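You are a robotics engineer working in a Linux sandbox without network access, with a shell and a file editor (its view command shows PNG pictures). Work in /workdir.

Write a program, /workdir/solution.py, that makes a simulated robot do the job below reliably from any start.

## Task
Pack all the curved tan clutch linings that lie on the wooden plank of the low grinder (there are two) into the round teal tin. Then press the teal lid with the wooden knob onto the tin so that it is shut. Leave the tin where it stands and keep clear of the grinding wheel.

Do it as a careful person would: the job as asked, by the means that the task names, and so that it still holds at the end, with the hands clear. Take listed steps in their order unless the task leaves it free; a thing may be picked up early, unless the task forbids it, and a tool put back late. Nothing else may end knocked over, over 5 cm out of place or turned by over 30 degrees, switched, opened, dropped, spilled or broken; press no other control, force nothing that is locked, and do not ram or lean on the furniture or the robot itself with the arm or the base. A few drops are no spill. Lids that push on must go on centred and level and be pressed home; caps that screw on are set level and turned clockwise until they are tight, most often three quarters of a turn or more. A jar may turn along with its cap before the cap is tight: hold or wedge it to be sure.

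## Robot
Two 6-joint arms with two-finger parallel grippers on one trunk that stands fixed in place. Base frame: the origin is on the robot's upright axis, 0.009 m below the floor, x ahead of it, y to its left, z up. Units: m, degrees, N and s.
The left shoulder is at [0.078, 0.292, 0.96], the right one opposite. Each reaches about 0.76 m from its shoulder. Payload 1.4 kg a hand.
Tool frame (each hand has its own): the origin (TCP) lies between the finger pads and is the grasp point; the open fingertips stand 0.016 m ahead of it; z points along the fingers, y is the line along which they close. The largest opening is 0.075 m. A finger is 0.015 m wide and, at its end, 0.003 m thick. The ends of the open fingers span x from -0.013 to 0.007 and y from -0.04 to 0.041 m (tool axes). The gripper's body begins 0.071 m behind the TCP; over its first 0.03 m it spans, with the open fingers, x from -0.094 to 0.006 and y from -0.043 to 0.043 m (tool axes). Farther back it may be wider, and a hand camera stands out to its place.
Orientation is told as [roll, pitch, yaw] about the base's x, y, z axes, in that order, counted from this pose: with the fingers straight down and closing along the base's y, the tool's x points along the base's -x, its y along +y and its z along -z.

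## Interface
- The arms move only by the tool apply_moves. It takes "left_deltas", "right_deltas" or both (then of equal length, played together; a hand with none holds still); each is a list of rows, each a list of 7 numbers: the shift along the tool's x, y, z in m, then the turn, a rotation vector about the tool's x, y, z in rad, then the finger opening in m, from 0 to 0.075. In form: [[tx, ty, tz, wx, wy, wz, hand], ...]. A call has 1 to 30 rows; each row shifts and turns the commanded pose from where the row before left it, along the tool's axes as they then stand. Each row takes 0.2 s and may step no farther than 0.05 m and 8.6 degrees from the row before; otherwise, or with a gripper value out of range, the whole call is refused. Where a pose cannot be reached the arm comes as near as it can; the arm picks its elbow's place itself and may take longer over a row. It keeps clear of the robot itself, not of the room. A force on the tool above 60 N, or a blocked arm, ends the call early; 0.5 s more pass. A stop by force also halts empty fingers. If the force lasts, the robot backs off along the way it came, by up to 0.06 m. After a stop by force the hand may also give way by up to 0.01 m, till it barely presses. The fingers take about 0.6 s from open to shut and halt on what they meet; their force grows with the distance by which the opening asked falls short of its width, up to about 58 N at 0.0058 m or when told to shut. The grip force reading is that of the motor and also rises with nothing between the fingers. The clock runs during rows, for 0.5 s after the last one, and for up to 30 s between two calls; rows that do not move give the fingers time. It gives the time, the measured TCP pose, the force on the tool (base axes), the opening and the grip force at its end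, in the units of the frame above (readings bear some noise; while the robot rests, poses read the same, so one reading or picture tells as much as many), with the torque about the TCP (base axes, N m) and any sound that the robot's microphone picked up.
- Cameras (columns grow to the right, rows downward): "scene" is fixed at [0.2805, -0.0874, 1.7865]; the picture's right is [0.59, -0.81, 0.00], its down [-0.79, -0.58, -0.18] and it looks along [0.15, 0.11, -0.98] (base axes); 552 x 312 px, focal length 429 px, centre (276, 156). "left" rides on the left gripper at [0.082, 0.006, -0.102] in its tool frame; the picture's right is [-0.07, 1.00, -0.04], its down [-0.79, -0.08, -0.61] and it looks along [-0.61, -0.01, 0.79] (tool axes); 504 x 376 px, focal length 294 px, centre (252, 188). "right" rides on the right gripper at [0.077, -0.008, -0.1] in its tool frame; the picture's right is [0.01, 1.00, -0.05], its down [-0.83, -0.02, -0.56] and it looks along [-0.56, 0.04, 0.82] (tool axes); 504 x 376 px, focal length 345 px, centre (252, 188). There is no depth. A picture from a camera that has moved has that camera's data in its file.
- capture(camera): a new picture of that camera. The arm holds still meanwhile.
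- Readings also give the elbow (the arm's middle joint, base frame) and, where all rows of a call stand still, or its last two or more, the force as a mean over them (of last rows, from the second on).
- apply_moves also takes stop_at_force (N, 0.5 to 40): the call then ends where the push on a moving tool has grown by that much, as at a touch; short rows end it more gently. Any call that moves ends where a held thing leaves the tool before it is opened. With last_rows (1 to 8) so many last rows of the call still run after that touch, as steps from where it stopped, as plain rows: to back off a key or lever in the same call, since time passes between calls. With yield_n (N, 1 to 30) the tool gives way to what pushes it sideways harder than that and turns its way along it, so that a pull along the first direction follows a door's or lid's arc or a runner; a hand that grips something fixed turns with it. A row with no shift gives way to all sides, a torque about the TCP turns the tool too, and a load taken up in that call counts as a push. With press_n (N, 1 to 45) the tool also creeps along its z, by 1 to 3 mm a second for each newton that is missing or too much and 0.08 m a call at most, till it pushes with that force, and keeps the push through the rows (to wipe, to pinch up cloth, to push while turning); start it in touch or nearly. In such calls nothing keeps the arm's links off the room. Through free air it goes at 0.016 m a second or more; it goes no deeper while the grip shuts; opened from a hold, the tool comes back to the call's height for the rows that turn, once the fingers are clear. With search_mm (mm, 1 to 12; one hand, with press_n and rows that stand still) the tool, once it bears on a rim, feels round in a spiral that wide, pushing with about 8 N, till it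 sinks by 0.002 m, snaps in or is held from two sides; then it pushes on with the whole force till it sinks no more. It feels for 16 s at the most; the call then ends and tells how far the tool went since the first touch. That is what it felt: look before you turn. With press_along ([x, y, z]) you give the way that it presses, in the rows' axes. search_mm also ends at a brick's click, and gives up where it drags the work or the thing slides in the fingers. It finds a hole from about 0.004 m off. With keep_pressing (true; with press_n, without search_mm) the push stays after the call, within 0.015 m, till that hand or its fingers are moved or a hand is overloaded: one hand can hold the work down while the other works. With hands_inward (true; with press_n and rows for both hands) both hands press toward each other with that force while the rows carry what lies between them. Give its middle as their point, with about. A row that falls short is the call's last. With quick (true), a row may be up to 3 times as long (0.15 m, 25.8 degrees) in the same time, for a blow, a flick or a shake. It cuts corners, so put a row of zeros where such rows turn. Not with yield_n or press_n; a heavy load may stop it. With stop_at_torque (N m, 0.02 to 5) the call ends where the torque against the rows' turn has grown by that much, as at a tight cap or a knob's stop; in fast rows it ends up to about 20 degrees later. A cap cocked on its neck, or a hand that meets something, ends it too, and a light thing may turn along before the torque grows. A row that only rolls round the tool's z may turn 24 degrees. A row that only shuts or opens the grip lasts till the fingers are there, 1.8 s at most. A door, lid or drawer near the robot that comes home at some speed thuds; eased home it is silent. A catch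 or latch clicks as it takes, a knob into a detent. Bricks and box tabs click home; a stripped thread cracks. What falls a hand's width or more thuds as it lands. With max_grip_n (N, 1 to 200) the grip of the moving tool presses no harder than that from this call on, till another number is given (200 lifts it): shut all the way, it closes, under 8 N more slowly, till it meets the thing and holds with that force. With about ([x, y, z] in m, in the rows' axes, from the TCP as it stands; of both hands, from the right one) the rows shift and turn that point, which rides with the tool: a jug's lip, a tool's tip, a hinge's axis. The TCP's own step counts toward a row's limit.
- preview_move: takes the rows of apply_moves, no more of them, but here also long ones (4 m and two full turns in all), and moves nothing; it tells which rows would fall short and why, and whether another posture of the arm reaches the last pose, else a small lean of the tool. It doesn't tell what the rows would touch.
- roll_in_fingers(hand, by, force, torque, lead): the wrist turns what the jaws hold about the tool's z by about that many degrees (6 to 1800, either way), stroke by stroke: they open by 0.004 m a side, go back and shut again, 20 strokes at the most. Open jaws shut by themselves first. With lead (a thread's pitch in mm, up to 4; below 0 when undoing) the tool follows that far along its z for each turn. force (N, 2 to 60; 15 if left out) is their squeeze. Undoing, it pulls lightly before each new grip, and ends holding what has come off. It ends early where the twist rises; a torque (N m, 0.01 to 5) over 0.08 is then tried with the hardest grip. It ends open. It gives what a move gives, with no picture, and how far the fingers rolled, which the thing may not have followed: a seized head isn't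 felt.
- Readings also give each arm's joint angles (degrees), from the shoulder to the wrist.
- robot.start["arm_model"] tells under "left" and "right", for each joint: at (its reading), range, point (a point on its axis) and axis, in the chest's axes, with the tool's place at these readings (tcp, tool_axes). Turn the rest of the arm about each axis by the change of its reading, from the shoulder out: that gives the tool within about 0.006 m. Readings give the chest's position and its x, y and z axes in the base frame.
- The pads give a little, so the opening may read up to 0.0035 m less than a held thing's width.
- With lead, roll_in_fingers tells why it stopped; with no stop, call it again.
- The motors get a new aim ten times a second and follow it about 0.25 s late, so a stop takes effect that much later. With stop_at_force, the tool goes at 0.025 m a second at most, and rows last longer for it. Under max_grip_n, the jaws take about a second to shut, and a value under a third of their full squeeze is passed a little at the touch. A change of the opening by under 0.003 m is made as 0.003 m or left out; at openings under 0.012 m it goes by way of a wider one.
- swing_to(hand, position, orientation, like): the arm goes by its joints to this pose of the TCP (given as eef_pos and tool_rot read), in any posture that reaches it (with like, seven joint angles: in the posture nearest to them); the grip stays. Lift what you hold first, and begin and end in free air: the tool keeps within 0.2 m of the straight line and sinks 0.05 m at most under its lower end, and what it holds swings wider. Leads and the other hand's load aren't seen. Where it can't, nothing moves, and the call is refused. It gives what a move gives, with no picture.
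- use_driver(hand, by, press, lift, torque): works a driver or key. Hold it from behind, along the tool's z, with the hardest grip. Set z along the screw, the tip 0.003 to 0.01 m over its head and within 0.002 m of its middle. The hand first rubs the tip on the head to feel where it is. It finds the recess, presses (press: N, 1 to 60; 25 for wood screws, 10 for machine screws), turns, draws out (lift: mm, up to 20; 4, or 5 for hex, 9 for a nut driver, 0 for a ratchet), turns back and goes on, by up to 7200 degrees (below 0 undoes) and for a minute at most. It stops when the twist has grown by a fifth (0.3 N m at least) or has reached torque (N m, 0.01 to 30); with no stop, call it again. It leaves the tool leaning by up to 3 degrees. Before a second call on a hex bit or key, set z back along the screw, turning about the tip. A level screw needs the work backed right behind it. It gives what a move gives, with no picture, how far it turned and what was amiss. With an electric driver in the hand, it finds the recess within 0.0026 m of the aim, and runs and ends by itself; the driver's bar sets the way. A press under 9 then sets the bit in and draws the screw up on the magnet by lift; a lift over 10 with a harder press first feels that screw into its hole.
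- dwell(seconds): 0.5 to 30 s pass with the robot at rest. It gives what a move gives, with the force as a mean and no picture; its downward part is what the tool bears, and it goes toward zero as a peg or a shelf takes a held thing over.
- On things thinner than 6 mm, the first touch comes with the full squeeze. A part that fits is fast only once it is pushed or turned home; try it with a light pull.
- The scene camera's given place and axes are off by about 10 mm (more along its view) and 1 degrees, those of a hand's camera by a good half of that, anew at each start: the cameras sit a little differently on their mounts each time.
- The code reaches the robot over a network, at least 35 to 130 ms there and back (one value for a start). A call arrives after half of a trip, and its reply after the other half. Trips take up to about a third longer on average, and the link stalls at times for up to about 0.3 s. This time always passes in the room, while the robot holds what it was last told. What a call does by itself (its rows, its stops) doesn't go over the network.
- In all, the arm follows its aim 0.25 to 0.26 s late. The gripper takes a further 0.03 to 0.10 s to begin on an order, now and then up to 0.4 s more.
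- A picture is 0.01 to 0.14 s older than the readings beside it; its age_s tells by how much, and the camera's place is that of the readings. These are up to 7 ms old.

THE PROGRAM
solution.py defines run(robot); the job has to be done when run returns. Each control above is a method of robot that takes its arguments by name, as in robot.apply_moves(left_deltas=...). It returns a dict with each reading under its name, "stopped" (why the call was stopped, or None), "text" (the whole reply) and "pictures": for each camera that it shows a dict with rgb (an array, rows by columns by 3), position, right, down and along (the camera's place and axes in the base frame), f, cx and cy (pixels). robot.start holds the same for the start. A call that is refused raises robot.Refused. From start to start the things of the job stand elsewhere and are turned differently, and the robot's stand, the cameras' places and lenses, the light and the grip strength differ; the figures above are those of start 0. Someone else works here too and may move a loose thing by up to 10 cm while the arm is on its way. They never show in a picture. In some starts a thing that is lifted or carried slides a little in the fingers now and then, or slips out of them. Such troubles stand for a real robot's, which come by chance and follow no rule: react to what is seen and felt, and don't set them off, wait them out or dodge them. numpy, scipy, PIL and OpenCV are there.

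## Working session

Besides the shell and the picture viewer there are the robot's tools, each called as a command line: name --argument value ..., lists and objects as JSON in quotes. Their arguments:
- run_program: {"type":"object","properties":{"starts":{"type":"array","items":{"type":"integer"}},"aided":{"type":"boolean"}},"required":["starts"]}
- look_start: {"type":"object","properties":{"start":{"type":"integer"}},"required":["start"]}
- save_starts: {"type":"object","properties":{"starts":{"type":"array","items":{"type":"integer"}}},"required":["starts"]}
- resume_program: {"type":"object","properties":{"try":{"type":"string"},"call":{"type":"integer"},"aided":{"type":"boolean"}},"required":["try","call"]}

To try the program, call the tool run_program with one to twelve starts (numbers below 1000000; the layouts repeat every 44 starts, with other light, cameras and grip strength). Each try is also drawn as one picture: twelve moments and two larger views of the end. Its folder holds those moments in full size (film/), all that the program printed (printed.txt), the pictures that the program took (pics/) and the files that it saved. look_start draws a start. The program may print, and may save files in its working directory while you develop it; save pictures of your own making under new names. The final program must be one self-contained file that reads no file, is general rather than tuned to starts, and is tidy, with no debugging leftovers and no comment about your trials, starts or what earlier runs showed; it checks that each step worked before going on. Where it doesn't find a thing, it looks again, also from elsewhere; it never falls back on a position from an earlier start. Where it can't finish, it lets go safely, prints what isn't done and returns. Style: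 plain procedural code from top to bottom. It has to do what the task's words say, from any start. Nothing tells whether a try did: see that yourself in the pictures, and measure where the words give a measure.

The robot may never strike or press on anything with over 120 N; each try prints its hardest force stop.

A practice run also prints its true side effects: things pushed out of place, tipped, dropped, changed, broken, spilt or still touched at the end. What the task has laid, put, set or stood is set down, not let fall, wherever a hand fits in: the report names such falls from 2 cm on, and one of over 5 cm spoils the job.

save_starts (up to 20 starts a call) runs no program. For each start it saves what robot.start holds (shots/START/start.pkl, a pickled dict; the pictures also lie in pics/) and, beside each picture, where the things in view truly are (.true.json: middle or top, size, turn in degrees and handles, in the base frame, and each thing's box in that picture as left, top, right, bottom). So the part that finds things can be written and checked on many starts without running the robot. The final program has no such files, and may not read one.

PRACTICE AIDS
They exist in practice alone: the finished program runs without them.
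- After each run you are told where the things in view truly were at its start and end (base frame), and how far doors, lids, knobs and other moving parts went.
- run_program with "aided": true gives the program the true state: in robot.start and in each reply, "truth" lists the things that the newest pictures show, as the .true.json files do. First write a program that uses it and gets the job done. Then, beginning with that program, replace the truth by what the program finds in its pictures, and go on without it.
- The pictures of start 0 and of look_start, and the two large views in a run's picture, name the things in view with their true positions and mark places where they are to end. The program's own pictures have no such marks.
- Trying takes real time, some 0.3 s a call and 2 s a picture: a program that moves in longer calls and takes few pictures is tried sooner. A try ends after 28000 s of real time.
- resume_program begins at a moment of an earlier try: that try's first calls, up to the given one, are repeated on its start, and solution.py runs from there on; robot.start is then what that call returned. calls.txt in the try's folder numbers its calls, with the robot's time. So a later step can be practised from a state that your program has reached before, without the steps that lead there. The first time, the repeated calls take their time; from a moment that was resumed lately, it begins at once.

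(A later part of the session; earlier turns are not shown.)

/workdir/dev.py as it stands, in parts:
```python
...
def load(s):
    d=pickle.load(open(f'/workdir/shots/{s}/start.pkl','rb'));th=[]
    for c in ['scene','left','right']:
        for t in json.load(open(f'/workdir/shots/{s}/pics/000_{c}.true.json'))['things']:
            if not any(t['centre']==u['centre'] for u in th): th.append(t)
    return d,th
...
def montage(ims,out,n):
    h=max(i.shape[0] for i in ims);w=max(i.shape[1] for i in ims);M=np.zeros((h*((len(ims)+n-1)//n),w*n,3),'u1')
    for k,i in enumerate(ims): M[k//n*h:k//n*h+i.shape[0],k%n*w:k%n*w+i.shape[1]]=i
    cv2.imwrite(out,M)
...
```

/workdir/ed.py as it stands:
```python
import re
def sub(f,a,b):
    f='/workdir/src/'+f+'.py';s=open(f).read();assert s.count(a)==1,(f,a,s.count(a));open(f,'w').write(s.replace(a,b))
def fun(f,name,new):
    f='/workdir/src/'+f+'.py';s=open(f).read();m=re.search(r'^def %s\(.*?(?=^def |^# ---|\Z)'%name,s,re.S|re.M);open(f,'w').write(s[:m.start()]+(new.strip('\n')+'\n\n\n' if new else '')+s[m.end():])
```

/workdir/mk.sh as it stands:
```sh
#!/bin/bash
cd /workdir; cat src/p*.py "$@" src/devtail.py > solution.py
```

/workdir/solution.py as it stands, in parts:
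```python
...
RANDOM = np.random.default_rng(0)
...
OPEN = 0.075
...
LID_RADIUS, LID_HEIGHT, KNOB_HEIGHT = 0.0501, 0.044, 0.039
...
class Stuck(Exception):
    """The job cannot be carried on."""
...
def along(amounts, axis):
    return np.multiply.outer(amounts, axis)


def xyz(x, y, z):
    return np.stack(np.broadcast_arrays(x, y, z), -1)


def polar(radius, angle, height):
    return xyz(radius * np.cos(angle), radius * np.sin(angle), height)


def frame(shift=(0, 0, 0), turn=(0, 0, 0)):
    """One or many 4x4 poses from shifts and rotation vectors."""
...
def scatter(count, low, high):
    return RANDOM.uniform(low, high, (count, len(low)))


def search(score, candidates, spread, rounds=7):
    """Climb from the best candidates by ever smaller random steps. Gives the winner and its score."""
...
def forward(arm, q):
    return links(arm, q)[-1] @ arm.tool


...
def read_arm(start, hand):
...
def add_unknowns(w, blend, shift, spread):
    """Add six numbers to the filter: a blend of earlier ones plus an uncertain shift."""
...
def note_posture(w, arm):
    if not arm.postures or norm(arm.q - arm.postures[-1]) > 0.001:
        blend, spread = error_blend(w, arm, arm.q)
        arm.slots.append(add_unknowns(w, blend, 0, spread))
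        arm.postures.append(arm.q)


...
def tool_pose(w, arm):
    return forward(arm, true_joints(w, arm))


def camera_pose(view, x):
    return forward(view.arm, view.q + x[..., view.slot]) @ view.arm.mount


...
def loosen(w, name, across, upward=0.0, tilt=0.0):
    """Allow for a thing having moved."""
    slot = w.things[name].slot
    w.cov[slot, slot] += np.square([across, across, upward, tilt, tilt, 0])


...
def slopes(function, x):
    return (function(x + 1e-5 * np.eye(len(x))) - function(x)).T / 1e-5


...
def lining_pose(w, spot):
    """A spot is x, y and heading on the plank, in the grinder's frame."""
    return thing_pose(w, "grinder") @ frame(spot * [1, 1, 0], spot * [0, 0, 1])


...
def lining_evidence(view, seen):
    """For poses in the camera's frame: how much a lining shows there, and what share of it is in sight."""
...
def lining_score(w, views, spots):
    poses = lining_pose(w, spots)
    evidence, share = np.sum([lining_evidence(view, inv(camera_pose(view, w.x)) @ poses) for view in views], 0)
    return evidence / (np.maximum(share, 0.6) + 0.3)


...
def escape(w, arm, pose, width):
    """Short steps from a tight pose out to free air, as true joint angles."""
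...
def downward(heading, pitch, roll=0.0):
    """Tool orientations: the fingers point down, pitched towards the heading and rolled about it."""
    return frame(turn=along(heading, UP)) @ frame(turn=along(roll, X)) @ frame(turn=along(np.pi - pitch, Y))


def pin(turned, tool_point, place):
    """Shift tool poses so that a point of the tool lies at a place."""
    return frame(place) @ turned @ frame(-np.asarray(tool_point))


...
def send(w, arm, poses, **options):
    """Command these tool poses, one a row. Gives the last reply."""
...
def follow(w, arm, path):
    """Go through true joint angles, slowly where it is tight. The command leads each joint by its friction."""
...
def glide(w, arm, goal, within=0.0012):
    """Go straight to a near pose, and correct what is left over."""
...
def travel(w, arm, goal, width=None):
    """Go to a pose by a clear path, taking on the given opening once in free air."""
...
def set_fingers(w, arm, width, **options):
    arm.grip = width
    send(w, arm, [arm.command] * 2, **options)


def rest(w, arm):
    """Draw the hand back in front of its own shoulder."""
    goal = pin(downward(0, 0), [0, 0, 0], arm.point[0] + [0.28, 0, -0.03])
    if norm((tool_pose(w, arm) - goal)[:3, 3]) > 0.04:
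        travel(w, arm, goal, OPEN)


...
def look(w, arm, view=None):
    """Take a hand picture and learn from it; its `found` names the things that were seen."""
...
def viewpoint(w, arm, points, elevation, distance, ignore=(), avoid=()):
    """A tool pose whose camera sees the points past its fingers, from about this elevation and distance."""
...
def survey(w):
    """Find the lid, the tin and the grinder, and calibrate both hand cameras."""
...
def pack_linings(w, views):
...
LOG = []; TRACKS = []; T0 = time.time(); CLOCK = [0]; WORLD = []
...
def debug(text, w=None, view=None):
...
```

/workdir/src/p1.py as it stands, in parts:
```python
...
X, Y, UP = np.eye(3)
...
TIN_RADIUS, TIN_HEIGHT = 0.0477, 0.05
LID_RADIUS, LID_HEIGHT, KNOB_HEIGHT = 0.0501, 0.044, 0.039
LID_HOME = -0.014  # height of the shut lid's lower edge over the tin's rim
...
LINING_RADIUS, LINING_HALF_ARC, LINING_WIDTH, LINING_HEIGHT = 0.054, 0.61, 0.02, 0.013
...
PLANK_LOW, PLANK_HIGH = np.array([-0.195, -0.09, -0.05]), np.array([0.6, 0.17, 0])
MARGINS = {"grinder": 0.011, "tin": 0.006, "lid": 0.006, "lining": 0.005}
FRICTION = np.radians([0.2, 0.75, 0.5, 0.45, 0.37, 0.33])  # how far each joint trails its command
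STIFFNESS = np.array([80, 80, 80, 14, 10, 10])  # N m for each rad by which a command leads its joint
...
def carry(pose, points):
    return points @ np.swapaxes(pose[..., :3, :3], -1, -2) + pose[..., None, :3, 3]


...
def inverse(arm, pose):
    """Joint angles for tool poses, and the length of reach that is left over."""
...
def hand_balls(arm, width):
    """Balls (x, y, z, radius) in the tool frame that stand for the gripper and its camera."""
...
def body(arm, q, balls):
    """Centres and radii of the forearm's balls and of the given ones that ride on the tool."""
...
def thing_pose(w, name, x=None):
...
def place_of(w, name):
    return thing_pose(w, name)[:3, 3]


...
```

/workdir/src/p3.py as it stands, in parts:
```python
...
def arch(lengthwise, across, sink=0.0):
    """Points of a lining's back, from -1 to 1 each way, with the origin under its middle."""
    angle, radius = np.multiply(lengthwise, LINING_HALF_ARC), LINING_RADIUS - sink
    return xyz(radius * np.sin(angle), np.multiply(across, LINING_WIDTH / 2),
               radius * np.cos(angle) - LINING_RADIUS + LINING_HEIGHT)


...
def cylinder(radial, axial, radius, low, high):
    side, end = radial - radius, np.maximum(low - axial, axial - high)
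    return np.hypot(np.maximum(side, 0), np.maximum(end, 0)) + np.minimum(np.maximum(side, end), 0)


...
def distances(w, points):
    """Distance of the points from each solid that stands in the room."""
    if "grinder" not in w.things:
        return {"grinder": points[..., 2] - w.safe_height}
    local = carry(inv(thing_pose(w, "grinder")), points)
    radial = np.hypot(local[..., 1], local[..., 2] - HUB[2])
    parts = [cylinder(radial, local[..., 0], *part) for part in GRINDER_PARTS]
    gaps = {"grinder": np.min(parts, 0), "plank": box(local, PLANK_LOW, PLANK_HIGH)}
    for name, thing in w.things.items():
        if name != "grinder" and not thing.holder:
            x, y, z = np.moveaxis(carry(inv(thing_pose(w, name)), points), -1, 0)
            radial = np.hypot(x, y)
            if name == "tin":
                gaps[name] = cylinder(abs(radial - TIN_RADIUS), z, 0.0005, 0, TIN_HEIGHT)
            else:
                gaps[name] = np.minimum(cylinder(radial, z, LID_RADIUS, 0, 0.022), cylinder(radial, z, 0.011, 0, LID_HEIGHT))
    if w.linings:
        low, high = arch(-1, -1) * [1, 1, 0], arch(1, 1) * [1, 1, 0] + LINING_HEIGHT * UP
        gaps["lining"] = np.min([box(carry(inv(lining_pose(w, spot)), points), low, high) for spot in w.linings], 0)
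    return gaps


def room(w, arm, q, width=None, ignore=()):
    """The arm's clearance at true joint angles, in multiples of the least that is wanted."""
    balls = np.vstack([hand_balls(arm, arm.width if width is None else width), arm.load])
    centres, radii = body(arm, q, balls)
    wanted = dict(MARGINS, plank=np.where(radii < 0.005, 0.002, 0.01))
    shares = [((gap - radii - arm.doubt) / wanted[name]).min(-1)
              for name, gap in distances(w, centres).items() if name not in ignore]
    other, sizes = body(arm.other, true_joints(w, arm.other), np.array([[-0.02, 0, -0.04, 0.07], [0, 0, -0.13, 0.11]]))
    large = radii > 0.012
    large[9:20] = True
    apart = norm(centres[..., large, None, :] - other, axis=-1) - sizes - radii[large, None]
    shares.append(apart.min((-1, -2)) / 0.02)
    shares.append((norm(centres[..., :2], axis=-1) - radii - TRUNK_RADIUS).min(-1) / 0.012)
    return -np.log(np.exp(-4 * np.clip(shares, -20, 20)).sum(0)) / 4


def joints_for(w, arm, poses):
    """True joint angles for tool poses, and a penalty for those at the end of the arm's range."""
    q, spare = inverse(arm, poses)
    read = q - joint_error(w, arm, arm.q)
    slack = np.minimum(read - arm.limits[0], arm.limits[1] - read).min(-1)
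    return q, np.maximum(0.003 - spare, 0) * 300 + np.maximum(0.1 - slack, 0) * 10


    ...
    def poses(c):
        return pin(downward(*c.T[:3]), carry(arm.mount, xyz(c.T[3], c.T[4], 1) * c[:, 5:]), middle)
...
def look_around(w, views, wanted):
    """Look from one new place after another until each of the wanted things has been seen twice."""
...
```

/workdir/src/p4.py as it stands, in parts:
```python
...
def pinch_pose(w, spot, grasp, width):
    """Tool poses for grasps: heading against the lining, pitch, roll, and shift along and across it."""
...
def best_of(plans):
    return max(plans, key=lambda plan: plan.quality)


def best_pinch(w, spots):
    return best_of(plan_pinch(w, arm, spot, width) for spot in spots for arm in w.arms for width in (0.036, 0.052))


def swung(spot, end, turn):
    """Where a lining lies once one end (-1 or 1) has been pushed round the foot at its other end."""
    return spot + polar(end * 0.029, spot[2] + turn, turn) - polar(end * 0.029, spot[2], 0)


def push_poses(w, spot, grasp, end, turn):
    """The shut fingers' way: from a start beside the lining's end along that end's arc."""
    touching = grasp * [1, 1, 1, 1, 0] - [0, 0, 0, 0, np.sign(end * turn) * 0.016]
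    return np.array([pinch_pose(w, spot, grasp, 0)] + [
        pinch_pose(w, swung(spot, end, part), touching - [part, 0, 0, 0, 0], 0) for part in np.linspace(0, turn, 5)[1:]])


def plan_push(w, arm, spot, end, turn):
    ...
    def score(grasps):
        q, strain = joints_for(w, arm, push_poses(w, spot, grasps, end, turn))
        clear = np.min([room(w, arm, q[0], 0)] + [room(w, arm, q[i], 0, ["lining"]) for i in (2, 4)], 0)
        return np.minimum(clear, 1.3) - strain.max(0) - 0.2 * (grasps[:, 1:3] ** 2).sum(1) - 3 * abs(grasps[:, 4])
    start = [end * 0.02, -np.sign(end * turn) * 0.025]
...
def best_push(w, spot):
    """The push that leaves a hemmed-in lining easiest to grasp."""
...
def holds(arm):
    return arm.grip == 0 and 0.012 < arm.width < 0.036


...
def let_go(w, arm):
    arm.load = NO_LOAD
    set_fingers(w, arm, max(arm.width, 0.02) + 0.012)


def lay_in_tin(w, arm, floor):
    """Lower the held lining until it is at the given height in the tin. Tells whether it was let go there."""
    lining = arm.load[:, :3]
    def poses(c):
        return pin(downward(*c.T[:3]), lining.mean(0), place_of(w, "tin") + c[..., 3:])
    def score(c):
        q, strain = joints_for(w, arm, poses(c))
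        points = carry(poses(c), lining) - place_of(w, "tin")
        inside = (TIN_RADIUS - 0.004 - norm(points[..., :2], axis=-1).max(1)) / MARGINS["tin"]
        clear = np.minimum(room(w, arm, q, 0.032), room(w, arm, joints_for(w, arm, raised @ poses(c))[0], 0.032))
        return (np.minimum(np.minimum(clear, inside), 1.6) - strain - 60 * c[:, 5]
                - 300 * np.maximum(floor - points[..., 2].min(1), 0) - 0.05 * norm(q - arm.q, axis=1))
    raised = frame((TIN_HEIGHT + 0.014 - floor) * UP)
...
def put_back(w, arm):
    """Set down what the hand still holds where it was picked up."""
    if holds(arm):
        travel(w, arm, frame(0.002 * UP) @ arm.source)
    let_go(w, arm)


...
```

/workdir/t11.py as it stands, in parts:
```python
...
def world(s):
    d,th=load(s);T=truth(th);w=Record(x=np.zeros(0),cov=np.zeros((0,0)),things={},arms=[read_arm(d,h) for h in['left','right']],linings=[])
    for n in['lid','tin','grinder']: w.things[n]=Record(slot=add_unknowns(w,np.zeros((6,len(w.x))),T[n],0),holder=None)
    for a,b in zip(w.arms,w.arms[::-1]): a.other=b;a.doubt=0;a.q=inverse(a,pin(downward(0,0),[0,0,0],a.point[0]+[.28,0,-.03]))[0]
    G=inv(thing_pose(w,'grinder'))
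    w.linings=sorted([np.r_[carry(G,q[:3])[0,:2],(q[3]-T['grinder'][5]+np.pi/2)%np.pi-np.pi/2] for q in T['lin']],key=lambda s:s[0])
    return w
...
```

```bash
cd /workdir && cat > t22.py <<'E'
from t11 import *
def why(w,a,pose,wd):
    q,st=joints_for(w,a,pose);B=hand_balls(a,wd);C,rad=body(a,q,B);G=inv(thing_pose(w,'grinder'));out=f"strain {st:.2f} room {room(w,a,q,wd):.2f} q{np.degrees(q).round()}"
    for k,v in distances(w,C).items():
        i=(v-rad).argmin()
        if (v-rad)[i]<0.016: out+=f"\n      {k} {(v-rad)[i]*1000:.1f} ball {(B[i-9]*1000).round() if i>8 else i} at {(carry(G,C[i])[0]*1000).round()}"
    return out
if __name__=='__main__':
  for s,sp in ((0,None),(23,None),(27,None),(22,(-38,-66,35)),(22,(-48,-45,0)),(20,(-46,-61,26)),(20,(-55,-35,90))):
    w=world(s);w.linings=w.linings[1:] if sp is None else [np.array(sp)*[.001,.001,np.pi/180]];p=best_pinch(w,w.linings);sp=p.spot
    print(f"{s} ({sp[0]*1000:.0f},{sp[1]*1000:.0f},{np.degrees(sp[2]):.0f}) pinch {p.arm.hand[0]} {p.width} q={p.quality:.2f} {np.degrees(p.grasp[:3]).round()} {p.grasp[3]*1000:.0f}",why(w,p.arm,pinch_pose(w,sp,p.grasp,p.width),p.width))
E
python3 t22.py
```

```text
0 (-51,7,52) pinch r 0.036 q=-0.12 [20. 77.  5.] -8 strain 0.00 room 0.23 q[ 29.  99.  85. -81. 105.   9.]
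      grinder 7.6 ball [-93. -41. -54.   1.] at [-22. -53. 113.]
      plank 3.1 ball [  5. -20.  15.   1.] at [-36.  -0.   4.]
      tin 2.7 ball [  5.  32. -29.   1.] at [-98. -24.  19.]
      lining 2.3 ball [ 5. 19. -7.  1.] at [-80.  -8.  13.]
23 (-50,-25,15) pinch r 0.036 q=0.04 [30. 69. 11.] -1 strain 0.00 room 0.44 q[ 35.  91. 100. -71. 133.  33.]
      grinder 10.7 ball [-93. -41. -54.   1.] at [-25. -87. 114.]
      plank 3.3 ball [  5. -20.  15.   1.] at [-35. -36.   4.]
      tin 4.7 ball [  5.  39. -47.   1.] at [-113.  -39.   38.]
      lining 2.8 ball [ 5. 19.  4.  1.] at [-68. -17.  16.]
27 (-55,-1,-68) pinch r 0.036 q=0.17 [156.  67. -10.] 4 strain 0.00 room 0.51 q[ 30.  91.  94. -72.  90. -11.]
      grinder 7.9 ball [-11. -43. -63.   1.] at [-22. -68.  61.]
      plank 3.1 ball [ 5. 20. 15.  1.] at [-72.  -0.   4.]
      tin 5.5 ball [-33.  27. -18.   1.] at [-88. -15.  50.]
      lining 3.9 ball [  5. -19.   4.   1.] at [-35. -12.  16.]
22 (-38,-66,35) pinch r 0.052 q=1.19 [-4. 60.  2.] -0 strain 0.00 room 1.31 q[ 32.  85.  90. -36. 139.  44.]
      grinder 15.2 ball [-93. -49. -54.   1.] at [ -18. -115.  123.]
      plank 3.3 ball [  5. -28.  15.   1.] at [-21. -89.   4.]
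      lining 15.0 ball [  5. -27.  -7.   1.] at [-38. -98.  15.]
22 (-48,-45,0) pinch l 0.036 q=0.64 [ 7. 47. 14.] -1 strain 0.00 room 1.01 q[ 44.  98.  47. -14.  93. -17.]
      grinder 13.1 ball [-93. -19. -54.   1.] at [-27. -91. 120.]
      plank 3.3 ball [  5. -20.  15.   1.] at [-46. -64.   4.]
      tin 8.5 ball [  5.  36. -40.   1.] at [-92. -24.  54.]
      lining 7.2 ball [  5. -19.  15.   1.] at [-46. -63.   5.]
20 (-46,-61,26) pinch l 0.036 q=1.20 [ 3. 56. -4.] -1 strain 0.00 room 1.30 q[ 42.  96.  55. -27.  99.  11.]
      plank 3.3 ball [ 5. 20. 15.  1.] at [-54. -43.   4.]
      tin 12.7 ball [-11.  41. -54.   1.] at [-108.  -45.   54.]
      lining 7.7 ball [ 5. 19. -2.  1.] at [-66. -50.  13.]
20 (-55,-35,90) pinch r 0.036 q=1.03 [ -8.  60. -11.] -0 strain 0.00 room 1.24 q[ 25.  86.  93. -59.  96.  -9.]
      plank 3.4 ball [ 5. 20. 15.  1.] at [-74. -30.   4.]
      lining 6.9 ball [  5. -19.   4.   1.] at [-38. -44.  17.]
```

```bash
cd /workdir && ls runs/008_start22/pics | grep png | tr '\n' ' ' | cut -c1-600; python3 - <<'E'
import cv2,numpy as np
from dev import montage
ims=[cv2.imread(f'/workdir/runs/008_start22/pics/{n}')[::-1,::-1] for n in sorted(__import__('os').listdir('/workdir/runs/008_start22/pics')) if n.endswith('right.png')]
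montage([ims[i] for i in (2,4,5,6,9,10)],'/workdir/view/a.png',3)
E
```

```text
000_left.png 000_right.png 000_scene.png 006_left.png 008_left.png 011_left.png 013_left.png 015_left.png 018_left.png 020_left.png 022_left.png 025_left.png 027_left.png 034_right.png 036_right.png 039_right.png 042_right.png 044_right.png 046_right.png 049_right.png 051_right.png 053_right.png 056_right.png 
```

View /workdir/view/a.png

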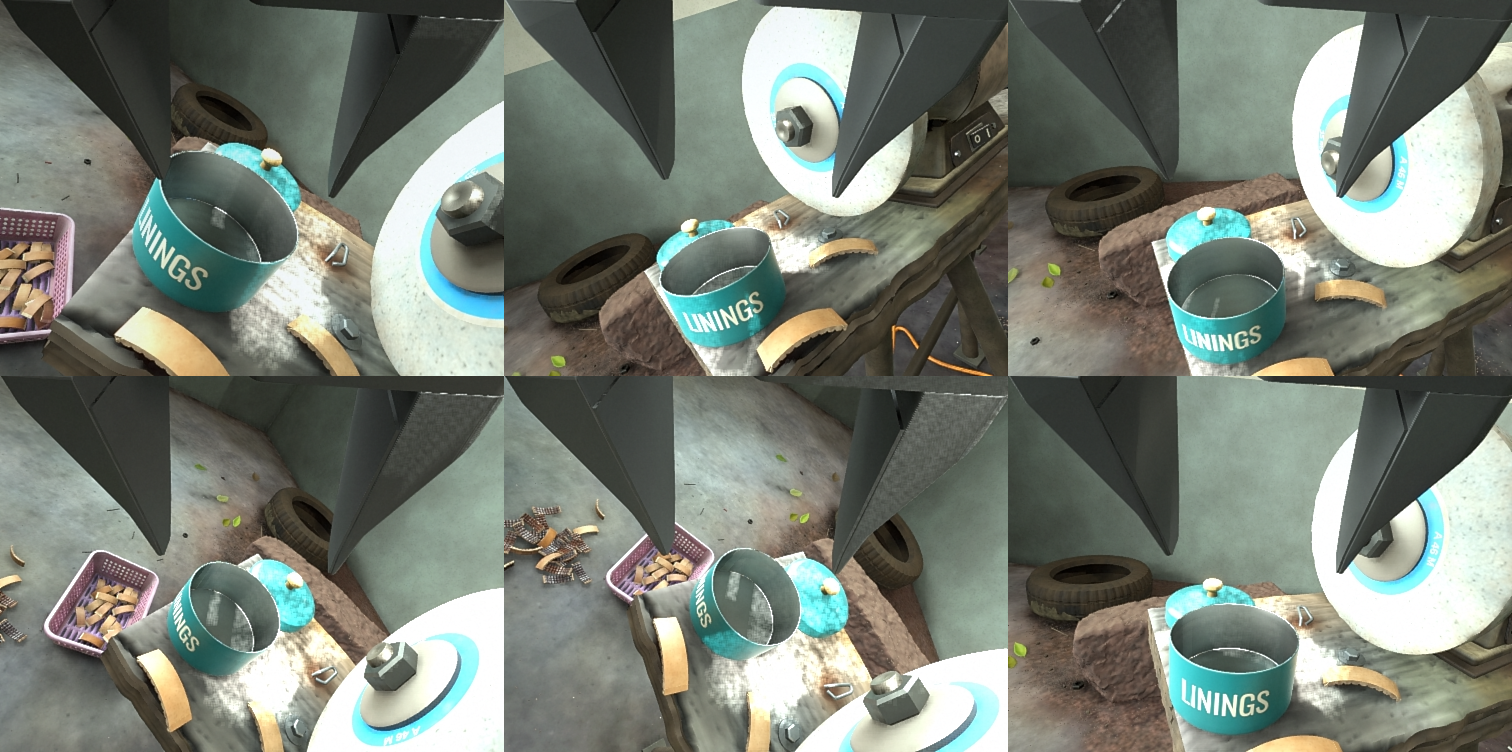

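```bash
cd /workdir && cat > e_.py <<'E'
from ed import *
sub('p1','MARGINS = {"grinder": 0.011, "tin": 0.006, "lid": 0.006, "lining": 0.005}','MARGINS = {"grinder": (0.004, 0.012), "tin": (-0.004, 0.005), "lid": (-0.004, 0.005),\n           "lining": (-0.003, 0.004)}  # the gaps that count as none and as ample')
sub('p3','''    wanted = dict(MARGINS, plank=np.where(radii < 0.005, 0.002, 0.01))
    shares = [((gap - radii - arm.doubt) / wanted[name]).min(-1)
''','''    margins = dict(MARGINS, plank=(-0.002, np.where(radii < 0.005, 0.001, 0.01)))
    shares = [((gap - radii - arm.doubt - margins[name][0]) / (margins[name][1] - margins[name][0])).min(-1)
''')
sub('p3','''"""The arm's clearance at true joint angles, in multiples of the least that is wanted."""''','''"""The arm's clearance at true joint angles: 0 is none and 1 is ample."""''')
sub('p4','/ MARGINS["tin"]','/ 0.006')
sub('p4','for width in (0.036, 0.052))','for width in (0.032, 0.046))')
sub('p4','0.2 * (grasps[:, 1:3] ** 2).sum(1) - 3 * abs(grasps[:, 4])','0.1 * (grasps[:, 1:3] ** 2).sum(1) - (grasps[:, 4] / 0.06) ** 4')
E
python3 e_.py; cat > t21.py <<'E'
from t11 import *
def gaps(w,a,poses,wd):
    C,rad=body(a,inverse(a,poses)[0],hand_balls(a,wd));D=distances(w,C);return ' '.join(f"{k[:3]}{((D[k] if k!='lining' else D[k][0])-rad).min()*1000:.0f}" for k in('grinder','tin','lining'))+f" el{np.degrees(inverse(a,poses)[0][:,2].min()):.0f}"
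for s in [int(x) for x in sys.argv[1:]]:
    w=world(s);w.linings=w.linings[1:];t=time.time();p=best_pinch(w,w.linings);sp=p.spot
    row=f"{s} ({sp[0]*1000:.0f},{sp[1]*1000:.0f},{np.degrees(sp[2]):.0f}) pinch {p.arm.hand[0]} {p.width} q={p.quality:.2f} {np.degrees(p.grasp[:3]).round()} {p.grasp[3]*1000:.0f} {gaps(w,p.arm,pinch_pose(w,sp,p.grasp,p.width)[None],p.width)}"
    if p.quality<0.5:
        u=best_push(w,sp);row+=f" | push {u.quality:.2f}"
        if u.quality>-9: n=swung(sp,u.end,u.turn);row+=f" {u.arm.hand[0]} {u.end} {u.turn} {np.degrees(u.grasp[:3]).round()} {u.grasp[4]*1000:.0f} {gaps(w,u.arm,push_poses(w,sp,u.grasp,u.end,u.turn),0)} -> ({n[0]*1000:.0f},{n[1]*1000:.0f},{np.degrees(n[2]):.0f})"
    print(row,round(time.time()-t))
E
export OMP_NUM_THREADS=1 OPENBLAS_NUM_THREADS=1; python3 t21.py 0 9 10 18 19 20 22 4 > o0.txt & python3 t21.py 23 25 27 33 35 36 39 21 > o1.txt; wait; cat o0.txt o1.txt
```

```text
0 (-51,7,52) pinch r 0.046 q=0.25 [11. 72. -6.] -2 gri13 tin0 lin8 el82 | push 0.20 l -1 0.5 [ 59.  11. -24.] 24 gri11 tin-1 lin6 el28 -> (-38,1,80) 22
9 (-45,-24,-30) pinch l 0.046 q=-0.37 [46. 48. -6.] -12 gri8 tin0 lin2 el51 | push 0.36 r -1 1.3 [131.  44. -30.] 25 gri12 tin0 lin2 el51 -> (-41,-59,44) 30
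10 (-42,-53,-25) pinch r 0.032 q=0.38 [167.   2. -17.] -2 gri12 tin13 lin3 el73 | push 0.99 r -1 0.5 [175.  19. -43.] 29 gri17 tin11 lin6 el95 -> (-45,-68,3) 18
18 (-39,-43,-28) pinch r 0.032 q=-0.04 [22. 49. 14.] -5 gri8 tin5 lin2 el56 | push 0.69 r -1 0.9 [127.  45. -32.] 31 gri14 tin7 lin4 el87 -> (-40,-68,23) 24
19 (-42,-23,18) pinch r 0.046 q=0.32 [35. 77.  5.] -8 gri16 tin7 lin4 el87 | push 0.62 l 1 0.5 [-109.  -30.   48.] -28 gri11 tin11 lin9 el57 -> (-50,-11,46) 26
20 (-39,-26,-48) pinch r 0.032 q=-0.43 [130.  58. -13.] -4 gri9 tin18 lin-0 el89 | push 0.33 r -1 0.9 [146.  40. -37.] 23 gri12 tin0 lin2 el68 -> (-49,-49,3) 26
22 (-37,-31,-39) pinch r 0.046 q=-0.70 [71. 71.  9.] 8 gri11 tin1 lin-1 el84 | push 0.41 r -1 1.3 [145.  37. -36.] 24 gri11 tin0 lin2 el79 -> (-38,-66,35) 25
4 (-44,-60,-10) pinch r 0.046 q=0.80 [33. 58.  8.] 0 gri18 tin10 lin6 el84 2
23 (-50,-25,15) pinch r 0.046 q=0.23 [20. 52. -5.] -4 gri12 tin0 lin8 el86 | push 0.42 r 1 0.5 [ 66.  61. -35.] -30 gri15 tin11 lin9 el95 -> (-57,-12,43) 34
25 (-31,61,-60) pinch r 0.032 q=-0.87 [135.  44. -14.] -13 gri4 tin1 lin-2 el72 | push 0.04 r -1 1.3 [135.  37. -25.] 26 gri8 tin-1 lin3 el40 -> (-45,29,14) 28
27 (-55,-1,-68) pinch l 0.046 q=0.27 [-161.  -21.   -9.] 1 gri16 tin-0 lin7 el27 | push 0.44 l 1 -0.5 [-23. -23.  38.] 24 gri13 tin7 lin3 el57 -> (-69,-3,-97) 24
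33 (-33,-45,-20) pinch r 0.046 q=0.05 [49. 67.  9.] 2 gri14 tin8 lin2 el85 | push 0.72 r -1 0.5 [129.  33. -34.] 31 gri15 tin5 lin5 el79 -> (-35,-59,8) 21
35 (-44,-48,-21) pinch l 0.032 q=0.34 [18. 47. 13.] -8 gri13 tin6 lin4 el65 | push 0.77 r -1 0.5 [168.  25. -44.] 29 gri14 tin9 lin5 el112 -> (-45,-62,7) 20
36 (-58,-3,62) pinch l 0.032 q=0.50 [ 7. 76.  6.] -6 gri15 tin5 lin4 el61 | push 0.37 r -1 0.5 [ 60.  33. -23.] 25 gri12 tin-1 lin7 el96 -> (-44,-6,90) 13
39 (-47,-47,-23) pinch r 0.032 q=0.45 [14. 47. 13.] -6 gri13 tin6 lin5 el77 | push 0.75 l -1 0.5 [-21.  14.  42.] 28 gri14 tin6 lin5 el54 -> (-49,-61,5) 22
21 (-46,5,85) pinch r 0.032 q=0.59 [ -8.  73. -10.] -6 gri13 tin7 lin4 el83 2
```

```bash
cd /workdir && cat > e_.py <<'E'
from ed import *
sub('p3','cylinder(abs(radial - TIN_RADIUS), z, 0.0005, 0, TIN_HEIGHT)','cylinder(radial, z, TIN_RADIUS, -1, TIN_HEIGHT)')
sub('p3','cylinder(radial, z, LID_RADIUS, 0, 0.022)','cylinder(radial, z, LID_RADIUS, -1, 0.022)')
sub('p3','low, high = arch(-1, -1) * [1, 1, 0], arch(1, 1) * [1, 1, 0] + LINING_HEIGHT * UP','low, high = arch(-1, -1) - 0.03 * UP, arch(1, 1) * [1, 1, 0] + LINING_HEIGHT * UP')
sub('p4','''        points = carry(poses(c), lining) - place_of(w, "tin")
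        inside = (TIN_RADIUS - 0.004 - norm(points[..., :2], axis=-1).max(1)) / 0.006
        clear = np.minimum(room(w, arm, q, 0.032), room(w, arm, joints_for(w, arm, raised @ poses(c))[0], 0.032))
        return (np.minimum(np.minimum(clear, inside), 1.6) - strain - 60 * c[:, 5]
''','''        points = carry(poses(c), balls[:, :3]) - place_of(w, "tin")
        wall = cylinder(-norm(points[..., :2], axis=-1), points[..., 2], -TIN_RADIUS, -1, TIN_HEIGHT) - balls[:, 3]
        clear = np.min([wall.min(1) / 0.007, room(w, arm, q, 0.032, ["tin"]),
                        room(w, arm, joints_for(w, arm, raised @ poses(c))[0], 0.032)], 0)
        return (np.minimum(clear, 1.5) - strain - 60 * c[:, 5]
''')
sub('p4','''    lining = arm.load[:, :3]
''','''    lining, balls = arm.load[:, :3], np.vstack([hand_balls(arm, 0.032), arm.load])
    balls = balls[balls[:, 3] < 0.005]
''')
E
python3 e_.py; export OMP_NUM_THREADS=1 OPENBLAS_NUM_THREADS=1; python3 t21.py 0 9 18 19 20 22 > o0.txt & python3 t21.py 23 25 27 33 36 > o1.txt; wait; cat o0.txt o1.txt
```

```text
0 (-51,7,52) pinch r 0.032 q=0.15 [17. 79.  5.] -8 gri14 tin3 lin2 el84 | push 0.17 r -1 0.5 [23. 70.  4.] 20 gri8 tin1 lin1 el88 -> (-38,1,80) 12
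9 (-45,-24,-30) pinch r 0.046 q=-0.54 [110.  71. -10.] -12 gri13 tin5 lin1 el72 | push 0.38 r -1 1.3 [128.  44. -30.] 26 gri12 tin-1 lin2 el48 -> (-41,-59,44) 28
18 (-39,-43,-28) pinch r 0.032 q=-0.05 [24. 49. 13.] -4 gri8 tin8 lin2 el59 | push 0.69 r -1 0.5 [132.  41. -34.] 31 gri14 tin5 lin5 el86 -> (-43,-57,0) 24
19 (-42,-23,18) pinch r 0.046 q=0.34 [34. 76.  6.] -9 gri16 tin6 lin4 el88 | push 0.65 l 1 0.5 [-92. -10.  56.] -28 gri13 tin9 lin10 el63 -> (-50,-11,46) 24
20 (-39,-26,-48) pinch r 0.046 q=-0.45 [125.  70.  -9.] -13 gri9 tin8 lin2 el86 | push 0.28 r -1 0.9 [148.  45. -35.] 23 gri10 tin0 lin1 el74 -> (-49,-49,3) 24
22 (-37,-31,-39) pinch r 0.046 q=-0.63 [116.  65. -11.] -15 gri10 tin10 lin2 el94 | push 0.41 r -1 1.3 [145.  37. -36.] 24 gri11 tin-1 lin2 el79 -> (-38,-66,35) 24
23 (-50,-25,15) pinch r 0.046 q=0.23 [36. 74.  8.] -3 gri13 tin4 lin3 el98 | push 0.48 r -1 0.5 [69. 57. -5.] 26 gri13 tin4 lin3 el102 -> (-43,-37,43) 31
25 (-31,61,-60) pinch r 0.032 q=-0.68 [138.  31. -16.] -16 gri8 tin7 lin1 el50 | push -0.30 r -1 0.9 [136.  32. -21.] 22 gri4 tin-4 lin2 el28 -> (-45,40,-9) 23
27 (-55,-1,-68) pinch r 0.032 q=0.24 [155.  70. -11.] 2 gri11 tin7 lin2 el92 | push 0.48 l 1 -0.5 [-20. -21.  39.] 24 gri13 tin7 lin3 el57 -> (-69,-3,-97) 21
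33 (-33,-45,-20) pinch r 0.046 q=0.05 [50. 67.  9.] 1 gri14 tin9 lin2 el85 | push 0.72 r -1 0.5 [129.  33. -33.] 29 gri15 tin6 lin4 el79 -> (-35,-59,8) 20
36 (-58,-3,62) pinch l 0.032 q=0.52 [ 7. 74.  6.] -6 gri15 tin5 lin4 el63 2
```

```bash
cd /workdir && cat > src/p5.py <<'E'
# ---------------------------------------------------------------- shutting the tin

def lid_fit(w):
    """How far the lid is off the tin's axis, how high its lower edge is over the rim, and its tilt."""
    lid = thing_pose(w, "lid")
    offset = lid[:3, 3] - place_of(w, "tin")
    debug(f"  fit {((offset - TIN_HEIGHT * UP) * 1000).round(1)} tilt {np.degrees(lid[:2, 2]).round(1)}")  # DEV
    return norm(offset[:2]), offset[2] - TIN_HEIGHT, norm(lid[:2, 2])


def lid_is_on(w, depth):
    offset, height, tilt = lid_fit(w)
    return offset < 0.006 and height < depth and tilt < 0.08


def knob_pose(lid, hold):
    """Tool poses that hold a lid: heading, pitch, roll, and the knob's depth in the fingers."""
    return lid @ pin(downward(*hold.T[:3]), xyz(-0.003, 0, hold.T[3]), KNOB_HEIGHT * UP)


def plan_hold(w, arm):
    """The most upright hold on the knob that also reaches the tin; its last number is the turn on the way."""
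    def score(holds):
        q, strain = joints_for(w, arm, knob_pose(thing_pose(w, "lid"), holds))
        shut = frame(place_of(w, "tin") + (TIN_HEIGHT + LID_HOME - 0.005) * UP, along(holds[:, 4], UP))
        q_tin, strain_tin = joints_for(w, arm, knob_pose(shut, holds))
        clear = np.minimum(room(w, arm, q, 0.045, ["lid"]), room(w, arm, q_tin, 0.045, ["lid"]))
        return (np.minimum(clear, 1.8) - strain - strain_tin - abs(holds[:, 1] - 0.15) - (holds[:, 2] / 0.1) ** 2
                - ((holds[:, 3] - 0.005) / 0.005) ** 2 - 0.3 * abs(holds[:, 4]) - 0.5 * abs(q_tin[:, 4] - np.pi / 2))
    hold, quality = search(score, scatter(2000, [-2, 0, 0, 0.005, -0.5], [2, 1.3, 0, 0.008, 0.5]), [0.1, 0.1, 0.02, 0.001, 0.1])
    return Record(arm=arm, hold=hold, quality=quality)


def take_lid(w, arm, hold):
    """Grip the lid by its knob; from then on its pose rides with the hand."""
    rest(w, arm.other)
    place = place_of(w, "lid")
    if not travel(w, arm, frame(0.03 * UP) @ knob_pose(thing_pose(w, "lid"), hold), 0.045):
        return False
    for _ in range(2):
        if "lid" not in look(w, arm).found or norm(place_of(w, "lid") - place) > 0.02:
            return False
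        if not glide(w, arm, knob_pose(thing_pose(w, "lid"), hold), 0.002):
            return False
    set_fingers(w, arm, 0, max_grip_n=200)
    debug(f"knob width {arm.width}")  # DEV
    if not holds(arm):
        let_go(w, arm)
        return False
    note_posture(w, arm)
    lid, arm.source = w.things["lid"], tool_pose(w, arm)
    lid.anchor = inv(arm.source)
    rim = carry(lid.anchor @ thing_pose(w, "lid"), polar(LID_RADIUS - 0.003, np.arange(32) * np.pi / 16, 0.004))
    lid.holder, arm.load = arm, np.column_stack([rim, np.full(len(rim), 0.004)])
    loosen(w, "lid", 0.002, 0.002, 0.04)
    return True


def lid_goal(w, arm, height, turn=0.0):
    """The tool pose that holds the lid level, centred and with its lower edge this high over the rim."""
    lid = thing_pose(w, "lid")
    level = frame(turn=turn * UP) @ frame(turn=np.cross(lid[:3, 2], UP))
    return pin(level, lid[:3, 3], place_of(w, "tin") + (TIN_HEIGHT + height) * UP) @ tool_pose(w, arm)


def watch_tin(w, arm, avoid=()):
    """Bring the hand's camera to a side view of the tin."""
    wall = place_of(w, "tin") + polar(0.055, np.arange(8)[:, None] * np.pi / 4, [0, 0.08]).reshape(-1, 3)
    travel(w, arm, viewpoint(w, arm, wall, 0.35, 0.24, ("tin", "lid"), avoid), OPEN)


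def seat_lid(w, arm, turn):
    """Carry the lid over the tin and, watched by both hands, lower it until it has slipped over the rim."""
    glide(w, arm, frame(0.02 * UP) @ tool_pose(w, arm), 0.015)
    if not (holds(arm) and travel(w, arm, lid_goal(w, arm, 0.016, turn))):
        return False
    watch_tin(w, arm.other)
    pushed = False
    for _ in range(20):
        if not holds(arm):
            break
        loosen(w, "lid", 0.001, 0.001, 0.02)
        loosen(w, "tin", 0.001 * pushed)
        seen = look(w, arm).found | look(w, arm.other).found
        if not {"lid", "tin"} <= seen:
            loosen(w, "lid", 0.003, 0.003, 0.1)
            watch_tin(w, arm.other, [(tool_pose(w, arm.other) @ arm.other.mount)[:3, 3]])
            continue
        if lid_is_on(w, -0.005):
            return True
        offset, height, tilt = lid_fit(w)
        pushed = height < -0.002 or not pushed and offset < 0.002 and height < 0.006 and tilt < 0.03
        if pushed and tilt < 0.08:
            follow(w, arm, inverse(arm, lid_goal(w, arm, min(height, 0) - 0.008)[None])[0])
        else:
            glide(w, arm, lid_goal(w, arm, 0.003 + 0.03 * tilt), 0.001)
    return False


def press_lid(w, arm):
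    """Press straight down, harder and harder until the lid snaps home, then ease off."""
    loose, start = inverse(arm, arm.command)[0], forward(arm, arm.q)
    yielding = slopes(lambda q: forward(arm, q)[..., 2, 3], arm.q) / STIFFNESS
    def push(force):
        ramp = np.linspace(inverse(arm, arm.command)[0], loose - force * yielding, 9)
        ok = send(w, arm, forward(arm, ramp[1:]))  # DEV
        o = LOG[-1][2]; F = np.array(o[arm.hand + '_wrist_force'])  # DEV
        debug(f"press {force} moved {((forward(arm, arm.q) - start)[:3, 3] * 1000).round(1)} F {F} lead {np.degrees(ramp[-1] - arm.q).round(1)} dq {np.degrees(arm.q - inverse(arm, start)[0]).round(1)} tau {(-slopes(lambda q: forward(arm, q)[..., :3, 3], arm.q).T @ F).round(2)}")  # DEV
        return ok  # DEV
        return send(w, arm, forward(arm, ramp[1:]))
    w.heard = ""
    for force in (5, 10, 15, 20, 26, 33, 42):
        if not push(force):
            return
        if "snap" in w.heard and force > 30 or norm((forward(arm, arm.q) - start)[:2, 3]) > 0.008:
            break
    push(3)


def release_lid(w, arm):
    """Open the fingers. A lid that has slipped out of them has to be found anew."""
    pose = thing_pose(w, "lid")
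    del w.things["lid"]
    if holds(arm):
        slot = add_unknowns(w, np.zeros((6, len(w.x))), [*pose[:3, 3], *np.cross(UP, pose[:3, 2])],
                            [0.003, 0.003, 0.004, 0.06, 0.06, 0])
        w.things["lid"] = Record(slot=slot, holder=None)
    loosen(w, "tin", 0.003)
    let_go(w, arm)
    glide(w, arm, frame(0.03 * UP) @ tool_pose(w, arm), 0.012)


def shut_tin(w):
    for _ in range(6):
        plan = best_of(plan_hold(w, arm) for arm in w.arms)
        arm, seated = plan.arm, lid_is_on(w, -0.005)
        debug(f"hold {arm.hand} {plan.hold} {plan.quality:.2f}")  # DEV
        if take_lid(w, arm, plan.hold):
            if seated or seat_lid(w, arm, plan.hold[4]):
                press_lid(w, arm)
            elif holds(arm):
                travel(w, arm, frame(0.002 * UP) @ arm.source)
            release_lid(w, arm)
        rest(w, arm)
        watch_tin(w, arm.other)
        if not {"lid", "tin"} <= look(w, arm.other).found:
            look_around(w, [], ["lid", "tin"])
        if lid_is_on(w, LID_HOME + (0.002 if "snap" in w.heard.split("pop")[-1] else 0.0005)):
            return
    raise Stuck("the lid did not go home")


E
cat > src/p9.py <<'E'
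# ---------------------------------------------------------------- the job

def begin(robot):
    left, right = (read_arm(robot.start, hand) for hand in ("left", "right"))
    left.other, right.other = right, left
    return Record(robot=robot, arms=[left, right], things={}, linings=[], packed=0, heard="",
                  x=np.zeros(0), cov=np.zeros((0, 0)), safe_height=min(left.command[2, 3], right.command[2, 3]) - 0.08)


def run(robot):
    w = begin(robot)
    try:
        pack_linings(w, survey(w))
        shut_tin(w)
        print("Both linings are in the tin and its lid is pressed home.")
    except (Stuck, robot.Refused) as trouble:
        print(f"Not done: {trouble}. {w.packed} of 2 linings are packed and the tin is not shut.")
    for arm in w.arms:
        with suppress(robot.Refused):
            if holds(arm):
                put_back(w, arm)
            rest(w, arm)
E
python3 - <<'E'
import sys; sys.path.insert(0,'/workdir')
from ed import *
fun('p4','reach_lining','''
def reach_lining(w, views, plan):
    """Bring the fingertips down beside a lining, unless a look on the way shows that it is no longer there."""
    arm = plan.arm
    def above():
        return frame(0.012 * UP) @ pinch_pose(w, plan.spot, plan.grasp, plan.width)
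    def outside():
        return forward(arm, escape(w, arm, above(), plan.width)[-1])
    rest(w, arm.other)
    for stop in (outside, above):
        if not travel(w, arm, stop(), plan.width):
            return False
        view = look(w, arm)
        views = views + [view]
        spots = plan.spot + RANDOM.normal(size=(400, 3)) * [0.002, 0.002, 0.03]
        evidence, share = lining_evidence(view, inv(camera_pose(view, w.x)) @ lining_pose(w, spots))
        debug(f"close look {evidence.max():.2f} of {share.mean():.2f}")  # DEV
        if evidence.max() < 0.35 * (share.mean() - 0.1):
            return False
        plan.spot[:] = search(lambda s: lining_score(w, views, s), spots, [0.001, 0.001, 0.04], 4)[0]
        debug(f"refined {plan.spot}")  # DEV
    return glide(w, arm, pinch_pose(w, plan.spot, plan.grasp, plan.width), 0.0015)
''')
E
./mk.sh; python3 -c "exec(open('/workdir/solution.py').read())"
```

```text
(no output)
```

run_program --starts '[7,22,0]' --aided true

```text
start 7: the program ran to its end; ended at 136 s after 81 calls; force stops 0; side effects: tin/cap is still touched; picture: runs/016_start7/film.png
truly, at the start (base frame, m): clutch lining middle [0.504, -0.12, 0.555], turned -151.0 degrees; packing tin middle [0.526, -0.03, 0.573], turned -94.0 degrees; clutch lining middle [0.449, -0.061, 0.555], turned -85.0 degrees; low grinder wheel middle [0.662, -0.317, 0.673], turned to -0.0 degrees (shut 0.0, open 360.0); low grinder switch middle [0.615, -0.354, 0.585], turned to -12.0 degrees (shut -12.0, open 12.0); lid middle [0.639, 0.002, 0.57], turned -94.0 degrees
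truly, at the end (base frame, m): clutch lining middle [0.534, -0.02, 0.564], turned -134.0 degrees; packing tin middle [0.527, -0.03, 0.573], turned -94.0 degrees; clutch lining middle [0.531, -0.025, 0.559], turned -121.0 degrees; lid middle [0.635, 0.0, 0.587], turned -95.0 degrees; low grinder wheel middle [0.662, -0.317, 0.673], turned to -0.0 degrees (shut 0.0, open 360.0); low grinder switch middle [0.615, -0.354, 0.585], turned to -12.0 degrees (shut -12.0, open 12.0); fan rotor middle [0.146, -0.481, 0.533], turned to 0.0 degrees (shut 0.0, open 360.0)
truly, parts that move: low grinder wheel turns from 0 (shut) to 360 (open) degrees: -0 at the start, -0 to -0 on the way, -0 at the end; low grinder switch turns from -12 (shut) to 12 (open) degrees: -12 at the start, -12 to -12 on the way, -12 at the end; fan rotor turns from 0 (shut) to 360 (open) degrees: 0 at the start, 0 to 0 on the way, 0 at the end
Not done: row 3 steps farther than a row can; nothing moved. 2 of 2 linings are packed and the tin is not shut.

start 22: the program ran to its end; ended at 228 s after 131 calls; force stops 0; side effects: none; picture: runs/016_start22/film.png
truly, at the start (base frame, m): clutch lining middle [0.552, -0.123, 0.555], turned 81.0 degrees; packing tin middle [0.536, -0.016, 0.573], turned -91.0 degrees; clutch lining middle [0.473, -0.064, 0.555], turned -76.0 degrees; low grinder wheel middle [0.687, -0.294, 0.673], turned to -0.0 degrees (shut 0.0, open 360.0); lid middle [0.646, 0.022, 0.57], turned -91.0 degrees
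truly, at the end (base frame, m): packing tin middle [0.535, -0.014, 0.573], turned -89.0 degrees; low grinder wheel middle [0.687, -0.294, 0.673], turned to -0.0 degrees (shut 0.0, open 360.0); low grinder switch middle [0.643, -0.334, 0.585], turned to -12.0 degrees (shut -12.0, open 12.0); lid middle [0.535, -0.014, 0.606], turned -103.0 degrees; fan rotor middle [0.182, -0.488, 0.533], turned to 0.0 degrees (shut 0.0, open 360.0)
truly, parts that move: low grinder wheel turns from 0 (shut) to 360 (open) degrees: -0 at the start, -0 to -0 on the way, -0 at the end; fan rotor turns from 0 (shut) to 360 (open) degrees: 0 at the start, 0 to 0 on the way, 0 at the end; low grinder switch turns from -12 (shut) to 12 (open) degrees: -12 at the start, -12 to -12 on the way, -12 at the end
Both linings are in the tin and its lid is pressed home.

start 0: the program ran to its end; ended at 176 s after 98 calls; force stops 0; side effects: none; picture: runs/016_start0/film.png
truly, at the start (base frame, m): clutch lining middle [0.567, -0.068, 0.565], turned 173.0 degrees; packing tin middle [0.525, 0.007, 0.584], turned -90.0 degrees; clutch lining middle [0.464, -0.039, 0.565], turned -73.0 degrees; low grinder wheel middle [0.682, -0.268, 0.684], turned to -0.0 degrees (shut 0.0, open 360.0); lid middle [0.634, 0.048, 0.581], turned -90.0 degrees
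truly, at the end (base frame, m): packing tin middle [0.525, 0.01, 0.584], turned -91.0 degrees; low grinder wheel middle [0.682, -0.268, 0.684], turned to -0.0 degrees (shut 0.0, open 360.0); low grinder switch middle [0.638, -0.309, 0.596], turned to -12.0 degrees (shut -12.0, open 12.0); lid middle [0.525, 0.01, 0.617], turned -92.0 degrees
truly, parts that move: low grinder wheel turns from 0 (shut) to 360 (open) degrees: -0 at the start, -0 to -0 on the way, -0 at the end; low grinder switch turns from -12 (shut) to 12 (open) degrees: -12 at the start, -12 to -12 on the way, -12 at the end; fan rotor turns from 0 (shut) to 360 (open) degrees: 0 at the start, 0 to 0 on the way, 0 at the end
Both linings are in the tin and its lid is pressed home.
```

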